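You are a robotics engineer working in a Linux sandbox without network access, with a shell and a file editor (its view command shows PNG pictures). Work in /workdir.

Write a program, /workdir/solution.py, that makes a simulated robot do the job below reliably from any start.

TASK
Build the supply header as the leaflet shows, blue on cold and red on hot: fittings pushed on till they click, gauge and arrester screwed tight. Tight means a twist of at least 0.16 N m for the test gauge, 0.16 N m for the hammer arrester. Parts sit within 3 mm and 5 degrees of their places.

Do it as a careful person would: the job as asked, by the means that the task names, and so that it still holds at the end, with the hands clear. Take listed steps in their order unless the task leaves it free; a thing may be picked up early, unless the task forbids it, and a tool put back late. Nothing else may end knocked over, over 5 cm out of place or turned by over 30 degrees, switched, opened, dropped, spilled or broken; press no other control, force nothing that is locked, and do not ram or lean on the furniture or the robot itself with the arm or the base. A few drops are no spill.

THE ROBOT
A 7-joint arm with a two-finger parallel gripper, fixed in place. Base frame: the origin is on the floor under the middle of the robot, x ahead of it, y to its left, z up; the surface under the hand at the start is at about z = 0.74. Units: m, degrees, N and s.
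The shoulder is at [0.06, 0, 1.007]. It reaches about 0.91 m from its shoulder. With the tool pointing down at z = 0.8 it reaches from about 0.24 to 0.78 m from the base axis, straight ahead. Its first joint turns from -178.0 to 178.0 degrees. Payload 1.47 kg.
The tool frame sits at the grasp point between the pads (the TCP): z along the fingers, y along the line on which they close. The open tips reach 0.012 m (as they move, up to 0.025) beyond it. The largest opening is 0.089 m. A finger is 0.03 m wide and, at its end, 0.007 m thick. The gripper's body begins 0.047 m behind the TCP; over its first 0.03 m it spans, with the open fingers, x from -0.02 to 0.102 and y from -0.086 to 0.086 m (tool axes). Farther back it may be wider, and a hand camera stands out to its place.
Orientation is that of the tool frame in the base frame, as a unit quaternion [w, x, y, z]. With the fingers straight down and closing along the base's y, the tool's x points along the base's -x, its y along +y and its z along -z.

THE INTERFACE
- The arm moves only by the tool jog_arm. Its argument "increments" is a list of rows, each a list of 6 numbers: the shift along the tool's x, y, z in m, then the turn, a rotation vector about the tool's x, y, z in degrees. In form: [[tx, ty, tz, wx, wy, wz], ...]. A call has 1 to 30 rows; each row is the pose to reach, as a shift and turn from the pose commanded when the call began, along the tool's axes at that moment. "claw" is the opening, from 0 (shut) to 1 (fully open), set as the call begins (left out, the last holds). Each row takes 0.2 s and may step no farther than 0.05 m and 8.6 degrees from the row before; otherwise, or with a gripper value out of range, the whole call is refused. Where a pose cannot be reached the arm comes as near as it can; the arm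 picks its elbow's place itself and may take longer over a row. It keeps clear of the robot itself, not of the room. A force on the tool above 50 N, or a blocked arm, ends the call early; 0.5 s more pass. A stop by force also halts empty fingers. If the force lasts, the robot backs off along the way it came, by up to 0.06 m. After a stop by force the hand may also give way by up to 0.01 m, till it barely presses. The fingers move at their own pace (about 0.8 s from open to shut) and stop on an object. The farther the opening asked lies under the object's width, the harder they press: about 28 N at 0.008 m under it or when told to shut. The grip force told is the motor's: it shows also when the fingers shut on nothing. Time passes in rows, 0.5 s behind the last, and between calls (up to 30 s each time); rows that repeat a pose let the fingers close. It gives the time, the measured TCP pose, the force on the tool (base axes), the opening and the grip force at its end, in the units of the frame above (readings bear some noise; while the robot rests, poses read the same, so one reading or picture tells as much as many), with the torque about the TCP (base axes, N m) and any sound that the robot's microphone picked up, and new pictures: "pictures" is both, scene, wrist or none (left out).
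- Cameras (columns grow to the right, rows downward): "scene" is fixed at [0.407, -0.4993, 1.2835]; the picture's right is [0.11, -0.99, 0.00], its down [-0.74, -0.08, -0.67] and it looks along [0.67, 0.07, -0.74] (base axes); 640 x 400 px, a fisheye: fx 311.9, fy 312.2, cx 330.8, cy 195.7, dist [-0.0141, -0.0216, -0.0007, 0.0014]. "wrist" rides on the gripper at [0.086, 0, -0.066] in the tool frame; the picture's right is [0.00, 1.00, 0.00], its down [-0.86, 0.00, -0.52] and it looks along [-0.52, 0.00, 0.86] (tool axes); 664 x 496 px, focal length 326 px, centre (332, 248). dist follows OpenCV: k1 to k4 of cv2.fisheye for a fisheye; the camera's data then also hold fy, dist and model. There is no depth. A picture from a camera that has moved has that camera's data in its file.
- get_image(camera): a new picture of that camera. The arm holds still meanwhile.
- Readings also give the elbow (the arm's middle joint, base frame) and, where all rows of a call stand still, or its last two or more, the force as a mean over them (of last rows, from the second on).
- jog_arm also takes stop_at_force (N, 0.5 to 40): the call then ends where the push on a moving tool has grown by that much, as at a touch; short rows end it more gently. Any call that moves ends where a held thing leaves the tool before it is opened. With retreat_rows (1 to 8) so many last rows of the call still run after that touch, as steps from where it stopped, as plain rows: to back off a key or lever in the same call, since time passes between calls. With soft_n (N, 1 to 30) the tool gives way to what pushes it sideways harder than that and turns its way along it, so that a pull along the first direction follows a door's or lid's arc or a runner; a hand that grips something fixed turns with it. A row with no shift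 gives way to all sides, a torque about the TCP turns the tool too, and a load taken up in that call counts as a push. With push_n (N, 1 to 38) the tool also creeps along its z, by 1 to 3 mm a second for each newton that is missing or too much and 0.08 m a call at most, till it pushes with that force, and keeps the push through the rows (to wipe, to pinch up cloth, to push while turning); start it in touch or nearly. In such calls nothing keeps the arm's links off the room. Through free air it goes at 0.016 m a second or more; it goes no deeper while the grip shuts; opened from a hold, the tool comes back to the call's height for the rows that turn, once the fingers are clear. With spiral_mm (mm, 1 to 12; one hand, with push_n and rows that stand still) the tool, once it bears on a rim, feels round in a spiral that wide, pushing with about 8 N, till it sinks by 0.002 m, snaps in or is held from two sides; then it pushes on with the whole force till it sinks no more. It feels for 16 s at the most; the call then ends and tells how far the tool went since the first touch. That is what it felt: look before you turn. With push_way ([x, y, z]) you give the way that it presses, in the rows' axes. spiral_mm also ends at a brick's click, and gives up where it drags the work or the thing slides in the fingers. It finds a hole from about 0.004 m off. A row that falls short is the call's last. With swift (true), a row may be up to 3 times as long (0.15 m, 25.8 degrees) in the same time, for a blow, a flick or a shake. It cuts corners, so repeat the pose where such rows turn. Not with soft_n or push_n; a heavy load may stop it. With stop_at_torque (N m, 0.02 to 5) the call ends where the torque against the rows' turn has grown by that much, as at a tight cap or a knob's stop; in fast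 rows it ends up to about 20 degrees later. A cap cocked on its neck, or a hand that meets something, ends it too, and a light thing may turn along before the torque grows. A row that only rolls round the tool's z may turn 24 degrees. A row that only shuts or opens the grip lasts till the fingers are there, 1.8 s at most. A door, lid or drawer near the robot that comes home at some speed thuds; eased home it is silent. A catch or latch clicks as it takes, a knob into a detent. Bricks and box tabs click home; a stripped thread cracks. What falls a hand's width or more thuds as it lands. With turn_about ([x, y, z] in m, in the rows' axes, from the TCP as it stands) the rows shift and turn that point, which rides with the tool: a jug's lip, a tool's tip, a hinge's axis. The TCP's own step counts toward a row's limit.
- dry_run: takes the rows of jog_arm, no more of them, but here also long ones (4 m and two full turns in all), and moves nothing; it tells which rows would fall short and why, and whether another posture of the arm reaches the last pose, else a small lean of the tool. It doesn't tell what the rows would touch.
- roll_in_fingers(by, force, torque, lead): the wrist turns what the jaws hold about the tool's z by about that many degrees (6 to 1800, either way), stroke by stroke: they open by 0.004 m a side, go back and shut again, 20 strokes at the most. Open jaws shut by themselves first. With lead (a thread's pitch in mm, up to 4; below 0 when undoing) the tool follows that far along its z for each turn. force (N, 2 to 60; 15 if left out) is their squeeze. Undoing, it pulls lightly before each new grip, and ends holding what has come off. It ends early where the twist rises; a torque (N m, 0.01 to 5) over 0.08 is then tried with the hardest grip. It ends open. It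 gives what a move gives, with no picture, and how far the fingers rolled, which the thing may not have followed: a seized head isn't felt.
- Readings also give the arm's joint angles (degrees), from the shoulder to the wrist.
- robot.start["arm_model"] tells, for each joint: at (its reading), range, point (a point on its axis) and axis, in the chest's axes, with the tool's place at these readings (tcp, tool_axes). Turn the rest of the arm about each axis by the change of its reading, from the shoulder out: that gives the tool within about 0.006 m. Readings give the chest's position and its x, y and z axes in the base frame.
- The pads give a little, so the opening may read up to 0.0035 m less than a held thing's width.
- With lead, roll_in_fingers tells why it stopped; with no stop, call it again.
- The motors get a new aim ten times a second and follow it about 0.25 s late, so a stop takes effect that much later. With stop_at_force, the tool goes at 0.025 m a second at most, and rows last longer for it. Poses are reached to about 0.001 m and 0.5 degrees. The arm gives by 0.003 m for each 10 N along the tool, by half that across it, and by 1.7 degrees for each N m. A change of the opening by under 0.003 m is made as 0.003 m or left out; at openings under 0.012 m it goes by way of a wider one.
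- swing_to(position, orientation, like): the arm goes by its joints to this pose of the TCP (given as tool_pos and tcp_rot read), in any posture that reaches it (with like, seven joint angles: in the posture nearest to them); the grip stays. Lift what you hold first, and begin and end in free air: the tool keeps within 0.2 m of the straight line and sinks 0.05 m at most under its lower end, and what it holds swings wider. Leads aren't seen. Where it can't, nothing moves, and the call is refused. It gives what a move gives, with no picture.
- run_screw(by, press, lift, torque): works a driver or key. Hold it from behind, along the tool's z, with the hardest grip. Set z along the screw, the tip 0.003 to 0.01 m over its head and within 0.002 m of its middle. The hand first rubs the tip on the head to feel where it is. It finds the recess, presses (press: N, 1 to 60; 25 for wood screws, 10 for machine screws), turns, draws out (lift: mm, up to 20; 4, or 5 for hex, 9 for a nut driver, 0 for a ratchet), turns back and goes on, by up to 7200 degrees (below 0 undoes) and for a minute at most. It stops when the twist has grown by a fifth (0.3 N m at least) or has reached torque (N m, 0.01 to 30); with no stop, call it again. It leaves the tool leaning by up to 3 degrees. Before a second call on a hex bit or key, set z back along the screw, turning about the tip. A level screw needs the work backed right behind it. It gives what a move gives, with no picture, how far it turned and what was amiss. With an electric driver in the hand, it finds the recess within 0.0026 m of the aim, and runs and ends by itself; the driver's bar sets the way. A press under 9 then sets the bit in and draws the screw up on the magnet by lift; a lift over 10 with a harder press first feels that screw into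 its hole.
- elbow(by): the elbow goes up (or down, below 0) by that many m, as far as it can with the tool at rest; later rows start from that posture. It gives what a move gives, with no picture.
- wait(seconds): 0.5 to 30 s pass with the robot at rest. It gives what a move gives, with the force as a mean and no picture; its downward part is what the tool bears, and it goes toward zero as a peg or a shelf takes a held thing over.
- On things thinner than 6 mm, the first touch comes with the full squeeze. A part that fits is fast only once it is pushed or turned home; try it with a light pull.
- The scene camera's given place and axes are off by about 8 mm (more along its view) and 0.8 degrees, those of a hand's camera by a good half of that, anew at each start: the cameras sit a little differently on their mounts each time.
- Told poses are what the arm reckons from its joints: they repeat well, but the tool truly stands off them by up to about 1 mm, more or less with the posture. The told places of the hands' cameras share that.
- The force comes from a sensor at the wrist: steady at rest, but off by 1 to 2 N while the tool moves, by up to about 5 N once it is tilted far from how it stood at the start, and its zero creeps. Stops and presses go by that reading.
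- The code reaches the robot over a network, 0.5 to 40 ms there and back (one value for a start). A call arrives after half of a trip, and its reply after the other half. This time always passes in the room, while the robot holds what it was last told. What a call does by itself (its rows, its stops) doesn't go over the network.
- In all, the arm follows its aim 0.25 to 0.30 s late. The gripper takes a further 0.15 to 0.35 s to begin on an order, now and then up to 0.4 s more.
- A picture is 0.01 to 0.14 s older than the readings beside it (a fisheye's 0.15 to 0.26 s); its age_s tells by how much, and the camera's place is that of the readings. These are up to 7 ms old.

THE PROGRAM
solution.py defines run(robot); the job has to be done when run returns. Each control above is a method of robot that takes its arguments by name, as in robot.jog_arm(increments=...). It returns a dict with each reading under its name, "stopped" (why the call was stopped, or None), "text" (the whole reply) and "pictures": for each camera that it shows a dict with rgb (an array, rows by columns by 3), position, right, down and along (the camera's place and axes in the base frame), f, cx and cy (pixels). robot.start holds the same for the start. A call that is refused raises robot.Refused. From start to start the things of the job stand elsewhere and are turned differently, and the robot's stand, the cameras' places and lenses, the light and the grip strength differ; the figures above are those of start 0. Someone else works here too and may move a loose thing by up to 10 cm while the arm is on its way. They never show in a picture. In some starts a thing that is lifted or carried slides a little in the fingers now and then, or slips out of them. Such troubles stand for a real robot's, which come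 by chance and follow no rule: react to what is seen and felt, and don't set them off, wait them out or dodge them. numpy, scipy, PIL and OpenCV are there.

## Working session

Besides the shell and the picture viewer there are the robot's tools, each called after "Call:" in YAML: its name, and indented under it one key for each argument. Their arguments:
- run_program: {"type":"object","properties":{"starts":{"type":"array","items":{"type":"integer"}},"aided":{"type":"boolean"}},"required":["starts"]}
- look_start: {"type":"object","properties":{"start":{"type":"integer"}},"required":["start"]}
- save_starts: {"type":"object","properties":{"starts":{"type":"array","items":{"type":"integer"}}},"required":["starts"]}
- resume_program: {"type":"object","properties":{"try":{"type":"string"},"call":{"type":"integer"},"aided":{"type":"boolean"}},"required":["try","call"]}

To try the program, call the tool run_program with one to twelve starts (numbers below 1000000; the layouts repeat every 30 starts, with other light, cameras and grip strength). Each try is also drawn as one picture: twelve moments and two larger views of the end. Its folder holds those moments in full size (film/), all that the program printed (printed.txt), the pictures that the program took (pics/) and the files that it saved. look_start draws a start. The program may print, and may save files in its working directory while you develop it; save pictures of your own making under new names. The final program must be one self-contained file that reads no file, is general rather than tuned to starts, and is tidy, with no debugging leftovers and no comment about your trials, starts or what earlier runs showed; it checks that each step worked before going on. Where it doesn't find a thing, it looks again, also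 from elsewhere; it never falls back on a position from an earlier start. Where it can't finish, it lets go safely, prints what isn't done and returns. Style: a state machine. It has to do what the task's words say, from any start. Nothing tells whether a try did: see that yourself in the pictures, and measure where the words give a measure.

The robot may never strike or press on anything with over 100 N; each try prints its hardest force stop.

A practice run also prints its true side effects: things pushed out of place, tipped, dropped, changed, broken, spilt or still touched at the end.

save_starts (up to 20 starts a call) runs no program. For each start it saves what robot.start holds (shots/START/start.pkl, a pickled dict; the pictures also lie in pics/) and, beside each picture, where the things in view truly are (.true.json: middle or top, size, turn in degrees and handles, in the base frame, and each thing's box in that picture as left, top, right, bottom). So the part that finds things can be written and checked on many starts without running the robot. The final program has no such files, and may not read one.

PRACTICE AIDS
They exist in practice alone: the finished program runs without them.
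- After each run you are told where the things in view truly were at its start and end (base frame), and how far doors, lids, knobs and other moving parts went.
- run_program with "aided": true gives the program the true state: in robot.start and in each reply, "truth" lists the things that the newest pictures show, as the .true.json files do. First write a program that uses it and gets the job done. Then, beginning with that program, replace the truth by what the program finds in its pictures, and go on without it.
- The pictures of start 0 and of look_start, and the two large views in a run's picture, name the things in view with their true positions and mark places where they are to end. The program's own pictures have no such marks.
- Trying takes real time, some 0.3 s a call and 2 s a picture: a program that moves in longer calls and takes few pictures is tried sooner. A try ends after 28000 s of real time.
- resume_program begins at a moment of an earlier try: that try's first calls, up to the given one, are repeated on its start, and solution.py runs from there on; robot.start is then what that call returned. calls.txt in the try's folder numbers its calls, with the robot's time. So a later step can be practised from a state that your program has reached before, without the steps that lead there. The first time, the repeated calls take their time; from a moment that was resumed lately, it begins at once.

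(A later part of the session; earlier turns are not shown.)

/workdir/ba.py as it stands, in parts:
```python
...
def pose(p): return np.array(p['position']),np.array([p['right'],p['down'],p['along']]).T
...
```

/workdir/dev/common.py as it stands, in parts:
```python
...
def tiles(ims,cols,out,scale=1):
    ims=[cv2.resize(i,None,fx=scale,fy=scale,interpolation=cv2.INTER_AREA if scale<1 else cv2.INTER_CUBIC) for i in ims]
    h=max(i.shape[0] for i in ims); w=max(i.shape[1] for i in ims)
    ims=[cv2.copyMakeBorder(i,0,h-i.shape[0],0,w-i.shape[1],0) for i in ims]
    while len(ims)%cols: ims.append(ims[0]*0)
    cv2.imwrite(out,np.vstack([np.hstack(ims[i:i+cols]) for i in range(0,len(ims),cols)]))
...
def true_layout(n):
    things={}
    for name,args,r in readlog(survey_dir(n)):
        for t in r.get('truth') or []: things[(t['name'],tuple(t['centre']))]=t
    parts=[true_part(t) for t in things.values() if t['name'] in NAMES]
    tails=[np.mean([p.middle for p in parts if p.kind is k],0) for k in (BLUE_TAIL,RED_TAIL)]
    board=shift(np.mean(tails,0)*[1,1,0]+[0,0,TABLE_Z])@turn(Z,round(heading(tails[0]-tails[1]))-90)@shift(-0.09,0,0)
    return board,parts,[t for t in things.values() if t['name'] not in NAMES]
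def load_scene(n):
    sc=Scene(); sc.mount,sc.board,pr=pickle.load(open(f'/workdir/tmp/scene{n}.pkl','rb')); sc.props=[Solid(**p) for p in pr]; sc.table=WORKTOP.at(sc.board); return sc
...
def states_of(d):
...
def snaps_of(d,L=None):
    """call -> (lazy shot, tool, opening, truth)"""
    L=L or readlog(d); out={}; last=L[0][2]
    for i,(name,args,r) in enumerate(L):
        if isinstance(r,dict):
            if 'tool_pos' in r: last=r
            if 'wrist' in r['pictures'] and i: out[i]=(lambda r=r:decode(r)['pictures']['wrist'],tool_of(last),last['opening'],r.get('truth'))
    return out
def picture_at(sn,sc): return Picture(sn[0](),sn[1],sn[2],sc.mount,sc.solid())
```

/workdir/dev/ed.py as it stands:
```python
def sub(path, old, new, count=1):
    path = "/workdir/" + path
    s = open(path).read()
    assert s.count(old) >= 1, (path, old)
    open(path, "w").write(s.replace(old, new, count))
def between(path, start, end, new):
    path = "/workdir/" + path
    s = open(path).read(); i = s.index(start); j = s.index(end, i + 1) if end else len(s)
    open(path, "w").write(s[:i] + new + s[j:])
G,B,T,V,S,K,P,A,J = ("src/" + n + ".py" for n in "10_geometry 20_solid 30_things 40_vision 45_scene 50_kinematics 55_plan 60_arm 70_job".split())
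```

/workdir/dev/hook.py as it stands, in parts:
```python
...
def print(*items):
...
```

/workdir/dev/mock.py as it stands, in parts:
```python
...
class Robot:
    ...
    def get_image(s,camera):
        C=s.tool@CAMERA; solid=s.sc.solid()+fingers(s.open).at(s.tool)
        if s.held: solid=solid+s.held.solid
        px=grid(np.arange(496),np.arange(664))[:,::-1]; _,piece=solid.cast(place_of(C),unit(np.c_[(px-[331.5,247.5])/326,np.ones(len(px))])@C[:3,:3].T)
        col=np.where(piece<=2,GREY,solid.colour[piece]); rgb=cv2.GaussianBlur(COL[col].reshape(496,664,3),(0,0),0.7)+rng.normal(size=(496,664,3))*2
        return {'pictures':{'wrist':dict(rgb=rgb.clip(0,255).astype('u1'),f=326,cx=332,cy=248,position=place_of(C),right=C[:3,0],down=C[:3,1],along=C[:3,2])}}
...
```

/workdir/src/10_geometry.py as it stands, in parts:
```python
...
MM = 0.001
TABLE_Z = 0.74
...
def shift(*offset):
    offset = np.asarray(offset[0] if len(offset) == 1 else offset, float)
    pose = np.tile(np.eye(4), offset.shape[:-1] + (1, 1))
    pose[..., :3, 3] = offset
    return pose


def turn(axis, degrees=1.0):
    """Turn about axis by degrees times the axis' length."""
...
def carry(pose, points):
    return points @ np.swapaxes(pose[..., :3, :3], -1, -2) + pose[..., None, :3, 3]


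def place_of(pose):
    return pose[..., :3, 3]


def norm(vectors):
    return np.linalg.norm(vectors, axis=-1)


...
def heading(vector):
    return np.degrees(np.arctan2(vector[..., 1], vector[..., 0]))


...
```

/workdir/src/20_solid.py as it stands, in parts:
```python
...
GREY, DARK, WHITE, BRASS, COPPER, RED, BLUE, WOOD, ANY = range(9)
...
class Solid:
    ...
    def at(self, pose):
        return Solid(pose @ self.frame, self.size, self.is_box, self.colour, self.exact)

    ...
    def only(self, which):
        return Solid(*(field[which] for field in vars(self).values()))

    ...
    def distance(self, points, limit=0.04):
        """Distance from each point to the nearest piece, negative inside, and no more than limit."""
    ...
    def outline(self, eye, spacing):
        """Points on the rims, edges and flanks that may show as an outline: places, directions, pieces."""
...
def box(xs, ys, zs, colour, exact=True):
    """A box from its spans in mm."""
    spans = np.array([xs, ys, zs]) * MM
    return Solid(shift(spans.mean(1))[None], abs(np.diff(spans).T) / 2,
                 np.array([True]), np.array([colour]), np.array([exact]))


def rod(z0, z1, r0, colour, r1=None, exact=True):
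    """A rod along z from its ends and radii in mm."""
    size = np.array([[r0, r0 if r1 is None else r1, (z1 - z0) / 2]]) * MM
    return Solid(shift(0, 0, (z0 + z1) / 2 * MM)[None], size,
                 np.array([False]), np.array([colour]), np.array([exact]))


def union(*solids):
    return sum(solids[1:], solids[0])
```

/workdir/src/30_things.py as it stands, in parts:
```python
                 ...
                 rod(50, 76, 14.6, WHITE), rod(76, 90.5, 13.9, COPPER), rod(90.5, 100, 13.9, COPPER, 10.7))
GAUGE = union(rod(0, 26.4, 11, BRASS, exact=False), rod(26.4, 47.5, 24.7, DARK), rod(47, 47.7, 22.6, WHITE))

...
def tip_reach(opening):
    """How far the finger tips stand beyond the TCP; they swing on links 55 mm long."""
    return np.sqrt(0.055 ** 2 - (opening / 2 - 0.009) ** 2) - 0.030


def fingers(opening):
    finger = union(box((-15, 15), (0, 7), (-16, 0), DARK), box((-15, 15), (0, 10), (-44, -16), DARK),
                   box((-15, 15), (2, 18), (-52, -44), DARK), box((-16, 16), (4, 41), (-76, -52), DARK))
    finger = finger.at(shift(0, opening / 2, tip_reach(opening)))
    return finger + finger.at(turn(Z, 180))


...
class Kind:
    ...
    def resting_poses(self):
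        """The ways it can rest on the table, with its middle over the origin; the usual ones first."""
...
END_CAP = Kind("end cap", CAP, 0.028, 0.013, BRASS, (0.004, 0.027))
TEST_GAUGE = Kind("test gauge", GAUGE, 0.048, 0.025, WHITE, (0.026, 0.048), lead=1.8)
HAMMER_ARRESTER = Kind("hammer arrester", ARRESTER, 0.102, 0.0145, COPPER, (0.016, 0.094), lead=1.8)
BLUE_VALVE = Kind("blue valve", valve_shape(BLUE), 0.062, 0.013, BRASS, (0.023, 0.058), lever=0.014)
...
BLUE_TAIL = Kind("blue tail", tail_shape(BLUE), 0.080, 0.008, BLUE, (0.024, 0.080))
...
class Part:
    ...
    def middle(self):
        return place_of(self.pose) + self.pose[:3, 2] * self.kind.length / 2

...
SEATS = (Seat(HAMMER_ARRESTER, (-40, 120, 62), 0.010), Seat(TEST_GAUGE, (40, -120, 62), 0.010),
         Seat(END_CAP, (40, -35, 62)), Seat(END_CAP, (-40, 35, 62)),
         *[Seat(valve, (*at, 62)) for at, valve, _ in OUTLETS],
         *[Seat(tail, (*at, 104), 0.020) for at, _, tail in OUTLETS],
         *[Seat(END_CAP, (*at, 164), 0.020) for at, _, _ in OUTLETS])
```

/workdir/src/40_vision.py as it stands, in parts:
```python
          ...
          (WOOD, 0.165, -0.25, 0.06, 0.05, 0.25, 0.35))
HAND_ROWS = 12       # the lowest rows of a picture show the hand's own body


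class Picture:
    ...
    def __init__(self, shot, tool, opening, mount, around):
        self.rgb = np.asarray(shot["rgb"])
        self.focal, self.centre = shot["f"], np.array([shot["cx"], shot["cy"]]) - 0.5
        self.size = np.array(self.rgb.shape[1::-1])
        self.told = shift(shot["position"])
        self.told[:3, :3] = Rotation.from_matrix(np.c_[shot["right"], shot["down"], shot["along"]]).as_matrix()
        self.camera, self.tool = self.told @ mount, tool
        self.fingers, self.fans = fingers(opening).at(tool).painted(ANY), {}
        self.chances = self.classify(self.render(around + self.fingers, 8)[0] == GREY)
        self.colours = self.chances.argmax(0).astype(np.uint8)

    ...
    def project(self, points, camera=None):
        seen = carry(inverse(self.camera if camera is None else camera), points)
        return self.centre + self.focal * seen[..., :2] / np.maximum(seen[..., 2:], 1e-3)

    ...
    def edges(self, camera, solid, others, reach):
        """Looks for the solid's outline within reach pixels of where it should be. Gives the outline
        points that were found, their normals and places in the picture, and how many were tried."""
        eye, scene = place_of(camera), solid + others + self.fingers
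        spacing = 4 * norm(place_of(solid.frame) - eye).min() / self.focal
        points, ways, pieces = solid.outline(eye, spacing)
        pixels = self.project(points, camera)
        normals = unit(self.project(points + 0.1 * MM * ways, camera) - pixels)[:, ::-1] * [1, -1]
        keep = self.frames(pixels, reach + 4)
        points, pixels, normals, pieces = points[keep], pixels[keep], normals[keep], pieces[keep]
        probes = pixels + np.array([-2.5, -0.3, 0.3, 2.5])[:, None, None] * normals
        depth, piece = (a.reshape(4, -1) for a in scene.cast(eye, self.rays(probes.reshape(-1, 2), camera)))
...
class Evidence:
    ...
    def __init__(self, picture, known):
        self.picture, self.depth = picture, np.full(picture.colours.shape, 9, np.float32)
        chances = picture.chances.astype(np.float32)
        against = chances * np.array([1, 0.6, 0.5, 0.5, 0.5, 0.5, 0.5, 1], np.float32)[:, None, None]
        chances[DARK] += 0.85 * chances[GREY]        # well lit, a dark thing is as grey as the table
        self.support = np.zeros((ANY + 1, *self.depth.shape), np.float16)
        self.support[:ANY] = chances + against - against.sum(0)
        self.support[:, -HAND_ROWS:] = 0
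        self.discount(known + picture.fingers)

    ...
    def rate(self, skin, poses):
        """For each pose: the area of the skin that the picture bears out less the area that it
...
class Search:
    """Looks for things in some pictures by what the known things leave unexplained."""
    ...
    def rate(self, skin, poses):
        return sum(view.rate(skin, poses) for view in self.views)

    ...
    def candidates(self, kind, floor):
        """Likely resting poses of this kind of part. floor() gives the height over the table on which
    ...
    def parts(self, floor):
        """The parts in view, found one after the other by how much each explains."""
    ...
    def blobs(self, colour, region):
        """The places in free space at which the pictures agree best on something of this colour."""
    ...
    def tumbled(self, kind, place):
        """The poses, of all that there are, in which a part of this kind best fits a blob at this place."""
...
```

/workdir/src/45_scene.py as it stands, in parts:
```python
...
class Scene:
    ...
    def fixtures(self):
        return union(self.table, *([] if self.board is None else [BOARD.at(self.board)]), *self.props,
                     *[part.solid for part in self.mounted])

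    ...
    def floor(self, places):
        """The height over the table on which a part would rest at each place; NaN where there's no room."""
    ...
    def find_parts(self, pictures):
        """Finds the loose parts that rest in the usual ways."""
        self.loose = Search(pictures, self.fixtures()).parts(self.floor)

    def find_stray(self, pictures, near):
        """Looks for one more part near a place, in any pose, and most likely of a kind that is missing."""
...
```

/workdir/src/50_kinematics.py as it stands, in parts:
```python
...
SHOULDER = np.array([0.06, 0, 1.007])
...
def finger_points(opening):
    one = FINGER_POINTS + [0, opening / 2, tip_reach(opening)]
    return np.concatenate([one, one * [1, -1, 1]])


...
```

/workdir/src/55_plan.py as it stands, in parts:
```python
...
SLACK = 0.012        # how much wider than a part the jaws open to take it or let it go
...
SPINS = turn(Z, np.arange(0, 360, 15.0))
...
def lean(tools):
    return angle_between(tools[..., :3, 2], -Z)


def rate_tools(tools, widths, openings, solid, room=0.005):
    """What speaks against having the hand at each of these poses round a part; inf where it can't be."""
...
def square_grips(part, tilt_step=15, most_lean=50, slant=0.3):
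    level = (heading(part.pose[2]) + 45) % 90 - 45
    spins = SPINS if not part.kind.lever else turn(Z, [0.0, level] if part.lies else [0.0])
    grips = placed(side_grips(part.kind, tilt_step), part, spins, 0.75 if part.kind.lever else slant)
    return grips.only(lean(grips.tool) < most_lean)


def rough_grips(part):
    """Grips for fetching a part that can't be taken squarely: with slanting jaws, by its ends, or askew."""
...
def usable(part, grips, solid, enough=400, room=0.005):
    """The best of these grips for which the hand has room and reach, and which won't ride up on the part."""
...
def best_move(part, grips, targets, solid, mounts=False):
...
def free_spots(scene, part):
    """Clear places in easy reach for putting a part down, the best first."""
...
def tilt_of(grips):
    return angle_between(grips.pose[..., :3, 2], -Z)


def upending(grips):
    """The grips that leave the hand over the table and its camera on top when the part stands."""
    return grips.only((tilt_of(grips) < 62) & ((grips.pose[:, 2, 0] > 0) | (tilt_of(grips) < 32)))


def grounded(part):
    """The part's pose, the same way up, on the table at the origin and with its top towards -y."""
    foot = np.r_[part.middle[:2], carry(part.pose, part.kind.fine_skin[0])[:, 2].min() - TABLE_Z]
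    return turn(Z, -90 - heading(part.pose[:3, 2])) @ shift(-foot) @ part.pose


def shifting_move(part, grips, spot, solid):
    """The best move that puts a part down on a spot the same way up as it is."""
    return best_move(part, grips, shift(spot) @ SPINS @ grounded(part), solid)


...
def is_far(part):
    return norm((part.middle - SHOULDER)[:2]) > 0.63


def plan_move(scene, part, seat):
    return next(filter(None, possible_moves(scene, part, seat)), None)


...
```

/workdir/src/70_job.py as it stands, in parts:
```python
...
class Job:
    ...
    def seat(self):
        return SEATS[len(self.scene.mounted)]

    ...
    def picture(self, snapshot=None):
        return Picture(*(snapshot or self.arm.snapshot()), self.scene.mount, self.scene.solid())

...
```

View /workdir/tmp/a.png

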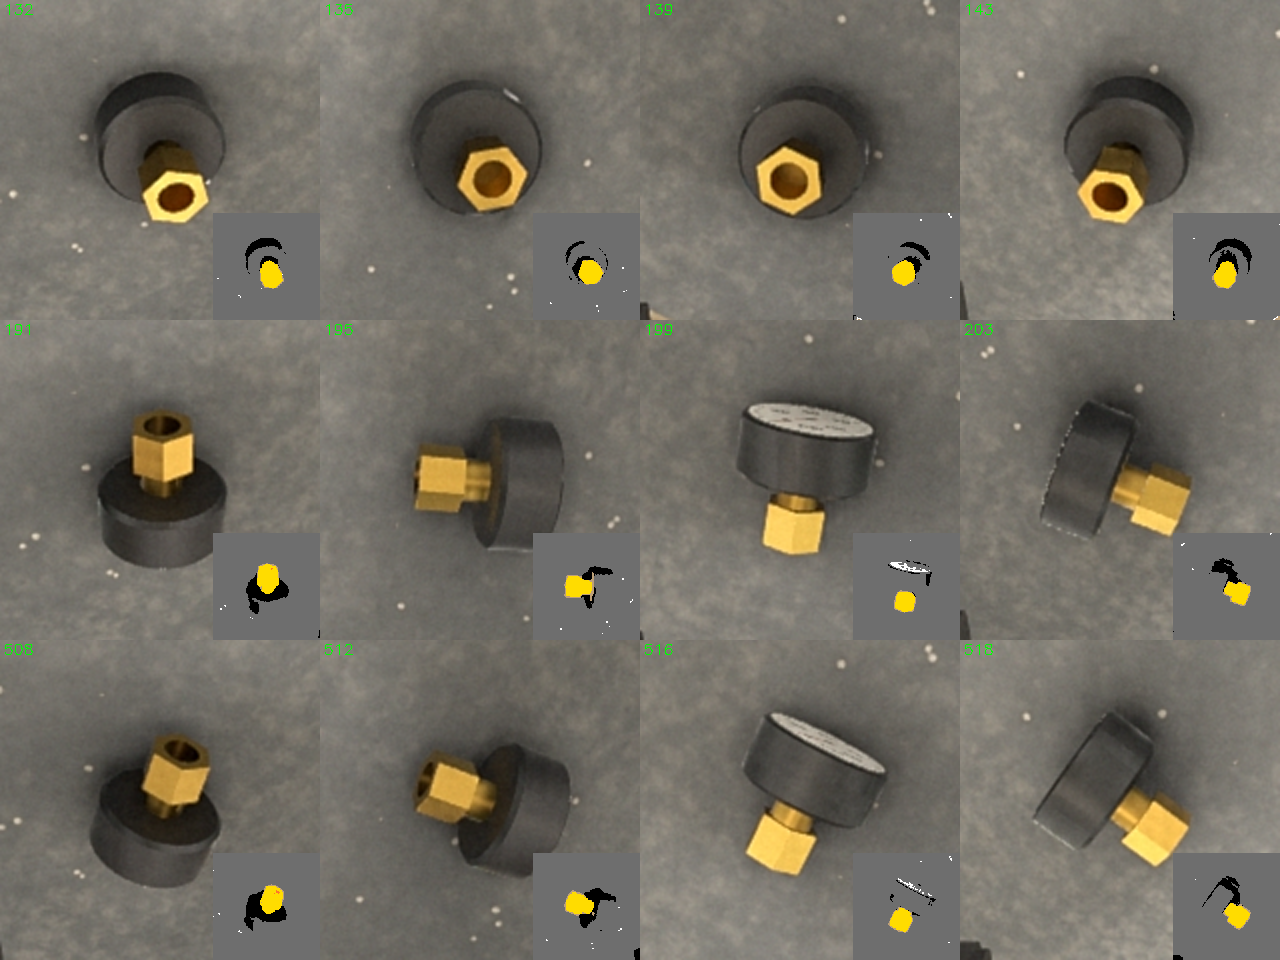

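```bash
cd /workdir/dev; export OMP_NUM_THREADS=1 OPENBLAS_NUM_THREADS=1; python - <<'EOF'
from ed import *
sub(T,'''def fingers(opening):
    finger =''','''def gripper(opening):
    """What the camera can see of the gripper: the fingers and the front of its body."""
    finger =''')
sub(T,'''    return finger + finger.at(turn(Z, 180))''','''    return union(finger, finger.at(turn(Z, 180)), box((-22, 23), (-56, 56), (-80, -44), WHITE))''')
sub(V,'''HAND_ROWS = 12       # the lowest rows of a picture show the hand's own body\n''','')
sub(V,'''self.fingers, self.fans = fingers(opening)''','''self.gripper, self.fans = gripper(opening)''')
sub(V,'around + self.fingers','around + self.gripper')
sub(V,'others + self.fingers','others + self.gripper')
sub(V,'''        self.support[:, -HAND_ROWS:] = 0\n''','')
sub(V,'known + picture.fingers','known + picture.gripper')
sub(S,'''        self.loose = Search(pictures, self.fixtures()).parts(self.floor)''','''        self.loose = []
        self.loose = Search(pictures, self.fixtures()).parts(self.floor)''')
sub('dev/mock.py','fingers(s.open)','gripper(s.open)')
EOF
grep -n "fingers(" *.py | head
cat > t40.py <<'EOF'
from common import *
sc=load_scene(12); parts=true_layout(12)[1]; sc.loose=[p for p in parts if p.kind not in (TEST_GAUGE,HAMMER_ARRESTER)]
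sc.mounted=[Part(HAMMER_ARRESTER,SEATS[0].pose(sc.board))]
kind=END_CAP
g=Part(kind,shift(0.33,0.55,0)@kind.resting_poses()[-1][0]); sc.loose.append(g)
for i in range(2):
    m=plan_move(sc,g,SEATS[2]); sc.loose.remove(g); g=Part(kind,m.target); sc.loose.append(g)
solid=sc.solid(g); print(g.middle,g.pose[:3,2],list(free_spots(sc,g)))
up=usable(g,upending(square_grips(g)),solid); print(len(up.cost),np.unique(np.c_[lean(up.tool),tilt_of(up)].round(),axis=0))
for spot in free_spots(sc,g):
    T=(shift(spot)@SPINS@kind.resting_poses()[0][0])[:,None]@up.pose; T=T.reshape(-1,4,4)
    print(spot,np.isfinite(rate_tools(T,kind.radius*2,kind.radius*2+SLACK,solid)).sum(),len(T), carry(T,finger_points(0.038)+(tip_reach(0.026)-tip_reach(0.038))*Z)[...,2].min(1).max()-TABLE_Z)
for kind in (HAMMER_ARRESTER,BLUE_TAIL):
    sc.loose.remove(g); g=Part(kind,shift(0.45,-0.05,0)@kind.resting_poses()[-1][0]); sc.loose.append(g); solid=sc.solid(g)
    gr=square_grips(g); gr=gr.only(abs(tilt_of(gr)-90)<62); print(kind.name,len(gr.cost)); gr=usable(g,gr,solid); print(len(gr.cost),np.unique(np.c_[lean(gr.tool),tilt_of(gr)].round(),axis=0))
EOF
python t40.py
```

```text
mock.py:85:    def roll_in_fingers(s,by,lead,torque=None):
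t1.py:14:    s=sc+fingers(0.0887).at(tool); t0=time.time(); d,k=s.cast(cam[:3,3],rays); dt=time.time()-t0
t9.py:9:    f=fingers(w).only(np.array([0,4])).at(T); print(carry(T,finger_points(w))[:,2].min()-TABLE_Z)
[0.3301 0.55   0.753 ] [0.9977 0.0671 0.    ] [array([0.3301, 0.55  , 0.    ]), array([0.4299, 0.31  , 0.    ]), array([0.3299, 0.25  , 0.    ]), array([0.43, 0.49, 0.  ])]
8 [[30. 60.]]
[0.3301 0.55   0.    ] 0 192 9.61894323359136e-06
[0.4299 0.31   0.    ] 0 192 9.61894323359136e-06
[0.3299 0.25   0.    ] 0 192 9.61894323359136e-06
[0.43 0.49 0.  ] 0 192 9.61894323359136e-06
hammer arrester 5736
624 [[ 30. 150.]
 [ 45. 135.]]
blue tail 6408
607 [[ 30. 150.]
 [ 45. 135.]]
```

```bash
cd /workdir/dev; export OMP_NUM_THREADS=1 OPENBLAS_NUM_THREADS=1; cat > t41.py <<'EOF'
from common import *
sc=states_of('/workdir/runs/029_start102')[151].scene; others=[p for p in sc.loose if p.kind is not TEST_GAUGE]
for kind in (TEST_GAUGE,END_CAP):
  for spin in range(0,180,30):
    g=Part(kind,shift(0.329,0.549,0)@turn(Z,spin)@kind.resting_poses()[-1][0]); sc.loose=others+[g]; out=[]; t0=time.time()
    for i in range(5):
        m=plan_move(sc,g,[s for s in SEATS if s.kind is kind][0])
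        if not m: out.append('none'); break
        T2=m.target@m.grip.pose; new=Part(kind,m.target); out.append(f'{g.tilt:.0f}->{new.tilt:.0f} ({lean(m.grip.tool):.0f},{lean(T2):.0f} y{abs(T2[2,1]):.2f})')
        sc.loose.remove(g); g=new; sc.loose.append(g)
        if m.mounts: break
    print(kind.name,spin,*out,round(time.time()-t0,1),flush=True)
EOF
python t41.py
```

```text
test gauge 0 180->90 (30,60 y0.00) 90->0 (30,60 y0.00) 0->0 (0,0 y0.00) 0.4
test gauge 30 180->90 (30,60 y0.00) 90->0 (30,60 y0.00) 0->0 (0,0 y0.00) 0.4
test gauge 60 180->90 (30,60 y0.00) 90->0 (30,60 y0.00) 0->0 (0,0 y0.00) 0.4
test gauge 90 180->90 (30,60 y0.00) 90->0 (30,60 y0.00) 0->0 (0,0 y0.00) 0.4
test gauge 120 180->90 (30,60 y0.00) 90->0 (30,60 y0.00) 0->0 (0,0 y0.00) 0.4
test gauge 150 180->180 (0,0 y0.00) 180->180 (0,0 y0.00) 180->180 (0,0 y0.00) 180->180 (0,0 y0.00) 180->180 (0,0 y0.00) 3.6
end cap 0 180->90 (30,60 y0.00) 90->90 (0,0 y0.00) 90->90 (0,0 y0.00) 90->90 (0,0 y0.00) 90->90 (0,0 y0.00) 1.1
end cap 30 180->90 (30,60 y0.00) 90->90 (0,0 y0.00) 90->90 (0,0 y0.00) 90->90 (0,0 y0.00) 90->90 (0,0 y0.00) 1.1
end cap 60 180->90 (30,60 y0.00) 90->90 (0,0 y0.00) 90->90 (0,0 y0.00) 90->90 (0,0 y0.00) 90->90 (0,0 y0.00) 1.1
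end cap 90 180->90 (30,60 y0.00) 90->90 (0,0 y0.00) 90->90 (0,0 y0.00) 90->90 (0,0 y0.00) 90->90 (0,0 y0.00) 1.2
end cap 120 180->90 (30,60 y0.00) 90->90 (0,0 y0.00) 90->90 (0,0 y0.00) 90->90 (0,0 y0.00) 90->90 (0,0 y0.00) 1.2
end cap 150 180->180 (0,0 y0.00) 180->180 (0,0 y0.00) 180->180 (0,0 y0.00) 180->180 (0,0 y0.00) 180->180 (0,0 y0.00) 3.7
```

```bash
cd /workdir/dev; export OMP_NUM_THREADS=1 OPENBLAS_NUM_THREADS=1; python - <<'EOF'
from ed import *
between(P,'def possible_moves','def looking_pose','''def standing_move(part, grips, spot, solid):
    return best_move(part, grips, shift(spot) @ SPINS @ part.kind.resting_poses()[0][0], solid)


def laying_moves(part, grips, spot, solid):
    """Moves that lay a part down on a spot so that the next one can stand it up."""
    kind, rolls = part.kind, SPINS[::12] if part.kind.lever or part.lies else SPINS
    level = shift(0, 0, TABLE_Z + kind.radius) @ turn(X, 90) @ rolls @ shift(0, 0, -kind.length / 2)
    lying = np.array([*level, *[poses[0] for poses in kind.resting_poses()[1:-1]], *[grounded(part)] * bool(part.lies)])
    for away in (0, -30, 30, -60, 60, -90, 90):
        move = best_move(part, grips, shift(spot) @ turn(Z, heading(spot - SHOULDER) + 90 + away) @ lying, solid)
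        laid = move and Part(kind, move.target)
        if laid and standing_move(laid, usable(laid, upending(square_grips(laid)), solid), spot, solid):
            move.in_doubt = abs(part.tilt - 90) > 7
            yield move


def possible_moves(scene, part, seat):
    """Moves that bring a part nearer to its seat, or None for each that can't be made: to mount it,
    to stand it up in easy reach, to lay it so that it can be stood up, or just to fetch it."""
    kind, solid, spots = part.kind, scene.solid(part), list(free_spots(scene, part))

    def promising(grips, **options):
        for miss in scene.misses:
            unlike = norm(place_of(grips.tool - miss)) / 0.03 + norm((grips.tool - miss)[:, :3, 1:]).max(1) / 0.4
            grips.cost = grips.cost + np.maximum(1 - unlike, 0)
        return usable(part, grips, solid, **options)

    grips = promising(upending(square_grips(part)))
    if seat and part.tilt < 10:
        fit = tilt_of(grips) < (1 if kind.lead else 46 if kind.radius < 0.01 or not is_far(part) else 16)
        fit &= (norm(grips.pose[:, :2, 3]) < 0.1 * MM) | (not kind.lead)
        targets = seat.pose(scene.board) @ (SPINS[:1] if kind.lever else SPINS)
        yield best_move(part, grips.only(fit), targets, solid, True)
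    for spot in spots:
        yield standing_move(part, grips, spot, solid)
    grips = square_grips(part)
    grips = promising(grips.only(part.lies | (abs(tilt_of(grips) - 90) < 62)), enough=400 if part.lies else 4000)
    for spot in spots if len(grips.cost) else ():
        yield from laying_moves(part, grips, spot, solid)
    grips = promising(rough_grips(part), room=0.002)
    for spot in spots:
        yield shifting_move(part, grips, spot, solid)


''')
EOF
python t41.py; time python t35.py
```

```text
test gauge 0 180->90 (30,60 y0.00) 90->0 (30,60 y0.00) 0->0 (0,0 y0.00) 0.5
test gauge 30 180->90 (30,60 y0.00) 90->0 (30,60 y0.00) 0->0 (0,0 y0.00) 0.5
test gauge 60 180->90 (30,60 y0.00) 90->0 (30,60 y0.00) 0->0 (0,0 y0.00) 0.6
test gauge 90 180->90 (30,60 y0.00) 90->0 (30,60 y0.00) 0->0 (0,0 y0.00) 0.5
test gauge 120 180->90 (30,60 y0.00) 90->0 (30,60 y0.00) 0->0 (0,0 y0.00) 0.5
test gauge 150 180->90 (30,60 y0.00) 90->0 (30,60 y0.00) 0->0 (0,0 y0.00) 0.5
end cap 0 180->90 (30,60 y0.00) 90->0 (30,60 y0.00) 0->0 (0,0 y0.00) 0.7
end cap 30 180->90 (30,60 y0.00) 90->0 (30,60 y0.00) 0->0 (0,0 y0.00) 0.7
end cap 60 180->90 (30,60 y0.00) 90->0 (30,60 y0.00) 0->0 (0,0 y0.00) 0.6
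end cap 90 180->90 (30,60 y0.00) 90->0 (30,60 y0.00) 0->0 (0,0 y0.00) 0.6
end cap 120 180->90 (30,60 y0.00) 90->0 (30,60 y0.00) 0->0 (0,0 y0.00) 0.6
end cap 150 180->90 (30,60 y0.00) 90->0 (30,60 y0.00) 0->0 (0,0 y0.00) 0.6
end cap (0.33, 0.55) ['180->90 lean 30,60 w26 True', '90->0 lean 30,60 w26 False', '0->0 lean 0,0 w26 False']
end cap (0.45, -0.05) ['180->90 lean 30,60 w26 True', '90->0 lean 30,60 w26 False', '0->0 lean 0,0 w26 False']
test gauge (0.33, 0.55) ['180->90 lean 30,60 w50 True', '90->0 lean 30,60 w50 False', '0->0 lean 0,0 w50 False']
test gauge (0.45, -0.05) ['180->90 lean 30,60 w50 True', '90->0 lean 30,60 w50 False', '0->0 lean 0,0 w50 False']
hammer arrester (0.33, 0.55) ['180->180 lean 0,0 w29 False', '180->180 lean 0,0 w29 False', '180->180 lean 0,0 w29 False', '180->180 lean 0,0 w29 False', '180->180 lean 0,0 w29 False']
hammer arrester (0.45, -0.05) ['180->90 lean 45,45 w29 True', '90->0 lean 30,60 w29 False', '0->0 lean 0,0 w29 False']
blue valve (0.33, 0.55) ['180->90 lean 30,60 w40 True', '90->0 lean 30,60 w40 False', '0->0 lean 0,0 w26 False']
blue valve (0.45, -0.05) ['180->90 lean 30,60 w40 True', '90->0 lean 30,60 w40 False', '0->0 lean 0,0 w26 False']
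red valve (0.33, 0.55) ['180->90 lean 30,60 w40 True', '90->0 lean 30,60 w40 False', '0->0 lean 0,0 w40 False']
red valve (0.45, -0.05) ['180->90 lean 30,60 w40 True', '90->0 lean 30,60 w40 False', '0->0 lean 0,0 w40 False']
blue tail (0.33, 0.55) ['180->180 lean 0,0 w16 False', '180->180 lean 0,0 w16 False', '180->180 lean 0,0 w16 False', '180->180 lean 0,0 w16 False', '180->180 lean 0,0 w16 False']
blue tail (0.45, -0.05) ['180->180 lean 0,0 w16 False', '180->180 lean 0,0 w16 False', '180->180 lean 0,0 w16 False', '180->180 lean 0,0 w16 False', '180->180 lean 0,0 w16 False']
red tail (0.33, 0.55) ['180->180 lean 0,0 w16 False', '180->180 lean 0,0 w16 False', '180->180 lean 0,0 w16 False', '180->180 lean 0,0 w16 False', '180->180 lean 0,0 w16 False']
red tail (0.45, -0.05) ['180->180 lean 0,0 w16 False', '180->180 lean 0,0 w16 False', '180->180 lean 0,0 w16 False', '180->180 lean 0,0 w16 False', '180->180 lean 0,0 w16 False']
real	1m43.477s
user	1m38.362s
sys	0m5.087s
```

```bash
cd /workdir/dev; export OMP_NUM_THREADS=1 OPENBLAS_NUM_THREADS=1; ls -la ../runs/*/log.pkl | awk '{print $5/1e6, $9}' | grep -v "01[234]_" ; cat > t42.py <<'EOF'
from common import *
d='/workdir/runs/029_start102'
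SN=snaps_of(d); sts=states_of(d); ims=[]
shape=eval(sys.argv[1]) if len(sys.argv)>1 else GAUGE
for lo,hi,at in ((127,143,[0.33,0.549,0.764]),(186,203,[0.333,0.549,0.764])):
    cs=[c for c in SN if lo<=c<=hi][-4:]; sc=sts[cs[-1]].scene; Ps=[picture_at(SN[c],sc) for c in cs]
    pose=shift(0.3295,0.5491,0)@TEST_GAUGE.resting_poses()[-1][0] if hi==143 else shift(0.3329,0.5493,0.7647)@turn(Z,-87)@turn(X,93)@shift(0,0,-0.024)
    if hi==203:
        g=[p for p in sts[720].scene.loose if p.kind is TEST_GAUGE][0]; pose=g.pose
    for c,p in zip(cs,Ps):
        u,v=p.project(np.array([at]))[0].astype(int)
        crop=lambda im:cv2.copyMakeBorder(im,60,60,60,60,0)[v:v+120,u:u+120]
        a=cv2.resize(crop(np.ascontiguousarray(p.rgb[...,::-1].astype('u1'))),None,fx=3,fy=3,interpolation=cv2.INTER_CUBIC)
        pts,_,_=shape.at(pose).outline(place_of(p.camera),0.001)
        for q in p.project(pts): cv2.circle(a,tuple(((q-[u-60,v-60]+0.5)*3).astype(int).tolist()),1,(0,255,0),-1)
        ims.append(a)
tiles(ims,4,'/workdir/tmp/a.png')
EOF
python t42.py "union(rod(0,16,12,BRASS),rod(16,26.4,7.5,BRASS),rod(26.4, 47.5, 24.7, DARK))"
```

```text
5.15479 ../runs/011_start0/log.pkl
6.2566 ../runs/011_start4/log.pkl
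27.1426 ../runs/015_start0/log.pkl
27.9731 ../runs/016_start0/log.pkl
16.1772 ../runs/017_start0/log.pkl
39.498 ../runs/018_start1/log.pkl
17.3774 ../runs/018_start2/log.pkl
40.1102 ../runs/019_start26/log.pkl
18.7177 ../runs/019_start4/log.pkl
39.7647 ../runs/020_start35/log.pkl
30.0765 ../runs/020_start41/log.pkl
39.1774 ../runs/020_start56/log.pkl
34.7829 ../runs/021_start63/log.pkl
37.7496 ../runs/021_start66/log.pkl
35.3218 ../runs/021_start73/log.pkl
29.1721 ../runs/021_start75/log.pkl
33.2209 ../runs/021_start80/log.pkl
34.7691 ../runs/022_start30/log.pkl
5.4103 ../runs/022_start37/log.pkl
39.5174 ../runs/022_start61/log.pkl
39.6831 ../runs/022_start79/log.pkl
36.2149 ../runs/022_start85/log.pkl
39.9724 ../runs/022_start87/log.pkl
36.5261 ../runs/022_start89/log.pkl
0.024478 ../runs/023_start34/log.pkl
0.033059 ../runs/024_start34/log.pkl
0.024143 ../runs/025_start34/log.pkl
0.02833 ../runs/026_start34/log.pkl
54.8197 ../runs/028_start102/log.pkl
90.0699 ../runs/029_start102/log.pkl
```

View /workdir/tmp/a.png

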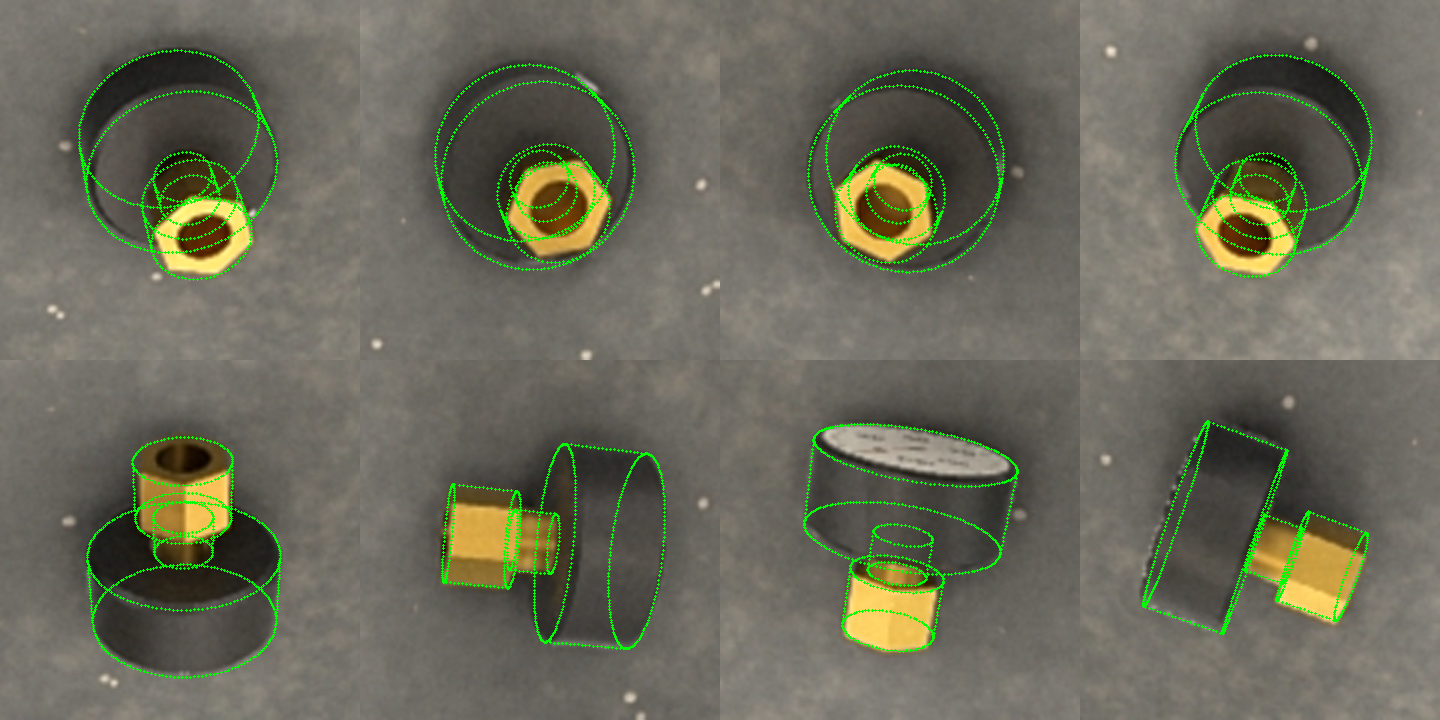

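```bash
cd /workdir/dev; export OMP_NUM_THREADS=1 OPENBLAS_NUM_THREADS=1; python - <<'EOF'
from ed import *
sub(T,'''GAUGE = union(rod(0, 26.4, 11, BRASS, exact=False), rod(26.4, 47.5, 24.7, DARK), rod(47, 47.7, 22.6, WHITE))''',
'''GAUGE = union(rod(0, 16, 11.8, BRASS, exact=False), rod(16, 26.4, 7.5, BRASS, exact=False),
              rod(26.4, 47.5, 24.7, DARK), rod(47, 47.7, 22.6, WHITE))''')
EOF
sed -n 60,150p ../src/20_solid.py
cat > t43.py <<'EOF'
from common import *
d='/workdir/runs/029_start102'
SN=snaps_of(d); sts=states_of(d)
for hi in (143,203,518,768):
    cs=[c for c in SN if c<=hi][-4:]; sc=sts[cs[-1]].scene; Ps=[picture_at(SN[c],sc) for c in cs]
    t=[t for t in SN[hi][3] if 'gauge' in t['name']][0]; near=np.array(t['centre'])
    sc.loose=[p for p in sc.loose if norm(p.middle-near)>0.04]
    se=Search(Ps,sc.solid()); region=lambda at: norm((at-near)[:,:2])<0.06
    print(hi,t['centre'],t['tilt'])
    for kind in (TEST_GAUGE,END_CAP,BLUE_VALVE):
        resting=list(se.candidates(kind,lambda s:np.where(region(s),sc.floor(s),np.nan)))
        tum=[p for col in {kind.colour,BRASS} for place in se.blobs(col,region) for p in se.tumbled(kind,place)]
        rows=[(*se.rate(kind.fine_skin,p.pose[None])[:,0]*1e6,p.tilt,norm(p.middle-near)*1000,se.known.distance(carry(p.pose,kind.fine_skin[0])).min()*1000,p in resting) for p in resting+tum]
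        for r in sorted(rows,reverse=True)[:3]: print('   ',kind.name,np.round(r,0))
    p=sc.find_stray(Ps,near); print('  ->',p and (p.kind.name,p.middle.round(4),round(p.tilt)))
EOF
python t43.py
```

```text
        halves = np.where(self.is_box[:, None], self.size, self.size[:, [0, 0, 2]].clip(self.size[:, [1, 1, 2]]))
        extents = (abs(self.frame[:, :3, :3]) @ halves[..., None])[..., 0] + limit
        lows, highs = place_of(self.frame) - extents, place_of(self.frame) + extents
        first, last = np.array([(a.min(initial=9), a.max(initial=-9)) for a in (x, y, z)]).T
        for i in np.flatnonzero(((lows < last) & (highs > first)).all(1)):
            near = np.flatnonzero((z < highs[i, 2]) & (x > lows[i, 0]) & (x < highs[i, 0]))
            near = near[(y[near] > lows[i, 1]) & (y[near] < highs[i, 1])]
            out = abs((np.c_[x[near], y[near], z[near]] - place_of(self.frame[i])) @ self.frame[i, :3, :3]).T
            if not self.is_box[i]:
                out[:2] = np.hypot(out[0], out[1]), -np.ones(len(near))
            out -= halves[i][:, None]
            nearest[near] = np.minimum(nearest[near], norm(np.maximum(out, 0).T) + np.minimum(out.max(0), 0))
        return nearest.reshape(points.shape[:-1])

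    def outline(self, eye, spacing):
        """Points on the rims, edges and flanks that may show as an outline: places, directions, pieces."""
        places, ways, pieces = [], [], []
        for i in np.flatnonzero(self.exact):
            frame, (a, b, half), lines, curves = self.frame[i], self.size[i], [], []
            if self.is_box[i]:
                corners = grid(*[(-1, 1)] * 3) * self.size[i]
                lines = [(corners[j], corners[j + bit]) for j in range(8) for bit in (1, 2, 4) if not j & bit]
            else:
                for radius, z in ((a, -half), (b, half)):
                    t = np.linspace(0, 2 * np.pi, max(12, int(2 * np.pi * radius / spacing)), endpoint=False)
                    curves.append((np.c_[radius * np.cos(t), radius * np.sin(t), z + 0 * t],
                                   np.c_[-np.sin(t), np.cos(t), 0 * t]))
                o = (eye - frame[:3, 3]) @ frame[:3, :3]
                cosine = ((a + b) / 2 + (b - a) / (2 * half) * o[2]) / norm(o[:2])
                if abs(cosine) < 1:
                    for t in np.arctan2(o[1], o[0]) + np.arccos(cosine) * np.array([-1, 1]):
                        side = np.array([np.cos(t), np.sin(t), 0])
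                        lines.append((a * side - half * Z, b * side + half * Z))
            for start, end in lines:
                count = int(np.clip(round(norm(end - start) / spacing), 0, 60))
                t = (np.arange(count)[:, None] + 0.5) / max(count, 1)
                curves.append((start + t * (end - start), unit(end - start) + 0 * t))
            for points, directions in curves:
                places.append(carry(frame, points))
                ways.append(directions @ frame[:3, :3].T)
                pieces.append(np.full(len(points), i))
        return np.concatenate(places), np.concatenate(ways), np.concatenate(pieces)

    def skin(self, spacing):
        """Even samples of the outer surface: places, outward normals as long as the area, colours."""
        places, normals, colours = [], [], []
        for i, (frame, size) in enumerate(zip(self.frame, self.size)):
            (a, b, half), patches = size, []
            if self.is_box[i]:
                counts = np.maximum(1, np.round(2 * size / spacing)).astype(int)
                for axis, sign in grid(range(3), (-1, 1)):
                    ticks = [[sign] if k == axis else (2 * np.arange(n) + 1) / n - 1 for k, n in enumerate(counts)]
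                    points = grid(*ticks) * size
                    area = 4 * size.prod() / size[axis] / len(points)
                    patches.append((points, np.tile(sign * area * np.eye(3)[axis], (len(points), 1))))
            else:
                for (r0, z0), (r1, z1) in (((0, -half), (a, -half)), ((a, -half), (b, half)), ((b, half), (0, half))):
                    rings = max(1, round(np.hypot(r1 - r0, z1 - z0) / spacing))
                    for k in range(rings):
                        r, z = r0 + (r1 - r0) * (k + 0.5) / rings, z0 + (z1 - z0) * (k + 0.5) / rings
                        count = max(3, round(2 * np.pi * r / spacing))
                        t = 2 * np.pi * (np.arange(count) + k / 2) / count
                        side = np.c_[np.cos(t), np.sin(t), 0 * t]
                        patches.append((r * side + z * Z,
                                        ((z1 - z0) * side + (r0 - r1) * Z) * 2 * np.pi * r / count / rings))
            places.append(carry(frame, np.concatenate([p for p, _ in patches])))
            normals.append(np.concatenate([n for _, n in patches]) @ frame[:3, :3].T)
            colours.append(np.full(len(places[-1]), self.colour[i]))
        places, normals, colours = map(np.concatenate, (places, normals, colours))
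        outer = self.distance(places + 0.05 * MM * unit(normals)) > 0
        return places[outer], normals[outer], colours[outer]


def box(xs, ys, zs, colour, exact=True):
    """A box from its spans in mm."""
    spans = np.array([xs, ys, zs]) * MM
    return Solid(shift(spans.mean(1))[None], abs(np.diff(spans).T) / 2,
                 np.array([True]), np.array([colour]), np.array([exact]))


def rod(z0, z1, r0, colour, r1=None, exact=True):
    """A rod along z from its ends and radii in mm."""
    size = np.array([[r0, r0 if r1 is None else r1, (z1 - z0) / 2]]) * MM
    return Solid(shift(0, 0, (z0 + z1) / 2 * MM)[None], size,
                 np.array([False]), np.array([colour]), np.array([exact]))


def union(*solids):
    return sum(solids[1:], solids[0])


143 [0.329, 0.549, 0.764] 180
    test gauge [2448. 5039.  159.    5.   -6.    0.]
    test gauge [2260. 4992.  158.    5.   -5.    0.]
    test gauge [2136. 4784.  148.    9.   -5.    0.]
    end cap [ 986. 1679.    8.   12.   20.    0.]
    end cap [ 980. 1658.    6.   13.   22.    0.]
    end cap [ 964. 1648.    2.   14.   23.    0.]
    blue valve [-925. 4103.  167.   29.   20.    0.]
    blue valve [-933. 4070.  170.   28.   20.    0.]
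    blue valve [-948. 4218.  166.   30.   22.    0.]
  -> ('test gauge', array([0.3306, 0.5498, 0.7637]), 180)
203 [0.332, 0.549, 0.765] 93
    test gauge [3116. 4441.  100.    1.   -4.    0.]
    test gauge [3060. 4497.  102.    2.   -5.    0.]
    test gauge [2442. 4441.  104.   10.  -13.    0.]
    end cap [ 873. 1732.   14.   11.    9.    0.]
    end cap [ 870. 1704.   15.   11.    7.    0.]
    end cap [ 867. 1709.   14.   11.    8.    0.]
    blue valve [-809. 4022.  169.   24.   12.    0.]
    blue valve [-836. 4051.  172.   24.   12.    0.]
    blue valve [-891. 4037.    8.   23.   12.    0.]
  -> ('test gauge', array([0.3325, 0.5493, 0.7647]), 90)
518 [0.332, 0.549, 0.765] 93
    test gauge [3198. 4584.  104.    1.   -4.    0.]
    test gauge [3148. 4441.   97.    2.   -3.    0.]
    test gauge [3104. 4961.  117.    2.   -8.    0.]
    end cap [ 886. 1682.   15.   10.    9.    0.]
    end cap [ 854. 1689.    9.   12.   13.    0.]
    end cap [ 851. 1882.   84.   10.   10.    0.]
    blue valve [-220.  220.   31.  144.   40.    0.]
    blue valve [-286.  349.   25.  140.   40.    0.]
    blue valve [-306.  405.   20.  147.   40.    0.]
  -> ('test gauge', array([0.3329, 0.5492, 0.7647]), 90)
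768 [0.478, 0.681, 0.764] 180
    test gauge [3952. 5806.  171.    3.   -6.    0.]
    test gauge [3819. 5694.  168.    4.   -7.    0.]
    test gauge [3797. 5830.  173.    3.   -5.    0.]
    end cap [1015. 1720.   18.   10.   17.    0.]
    end cap [1013. 1701.   18.   10.   18.    0.]
    end cap [1007. 1703.   18.   11.   18.    0.]
    blue valve [-246. 3481.   30.   29.   20.    0.]
    blue valve [-246. 3466.   33.   31.   22.    0.]
    blue valve [-279. 3412.   28.   30.   21.    0.]
  -> ('test gauge', array([0.4791, 0.6815, 0.7637]), 180)
```

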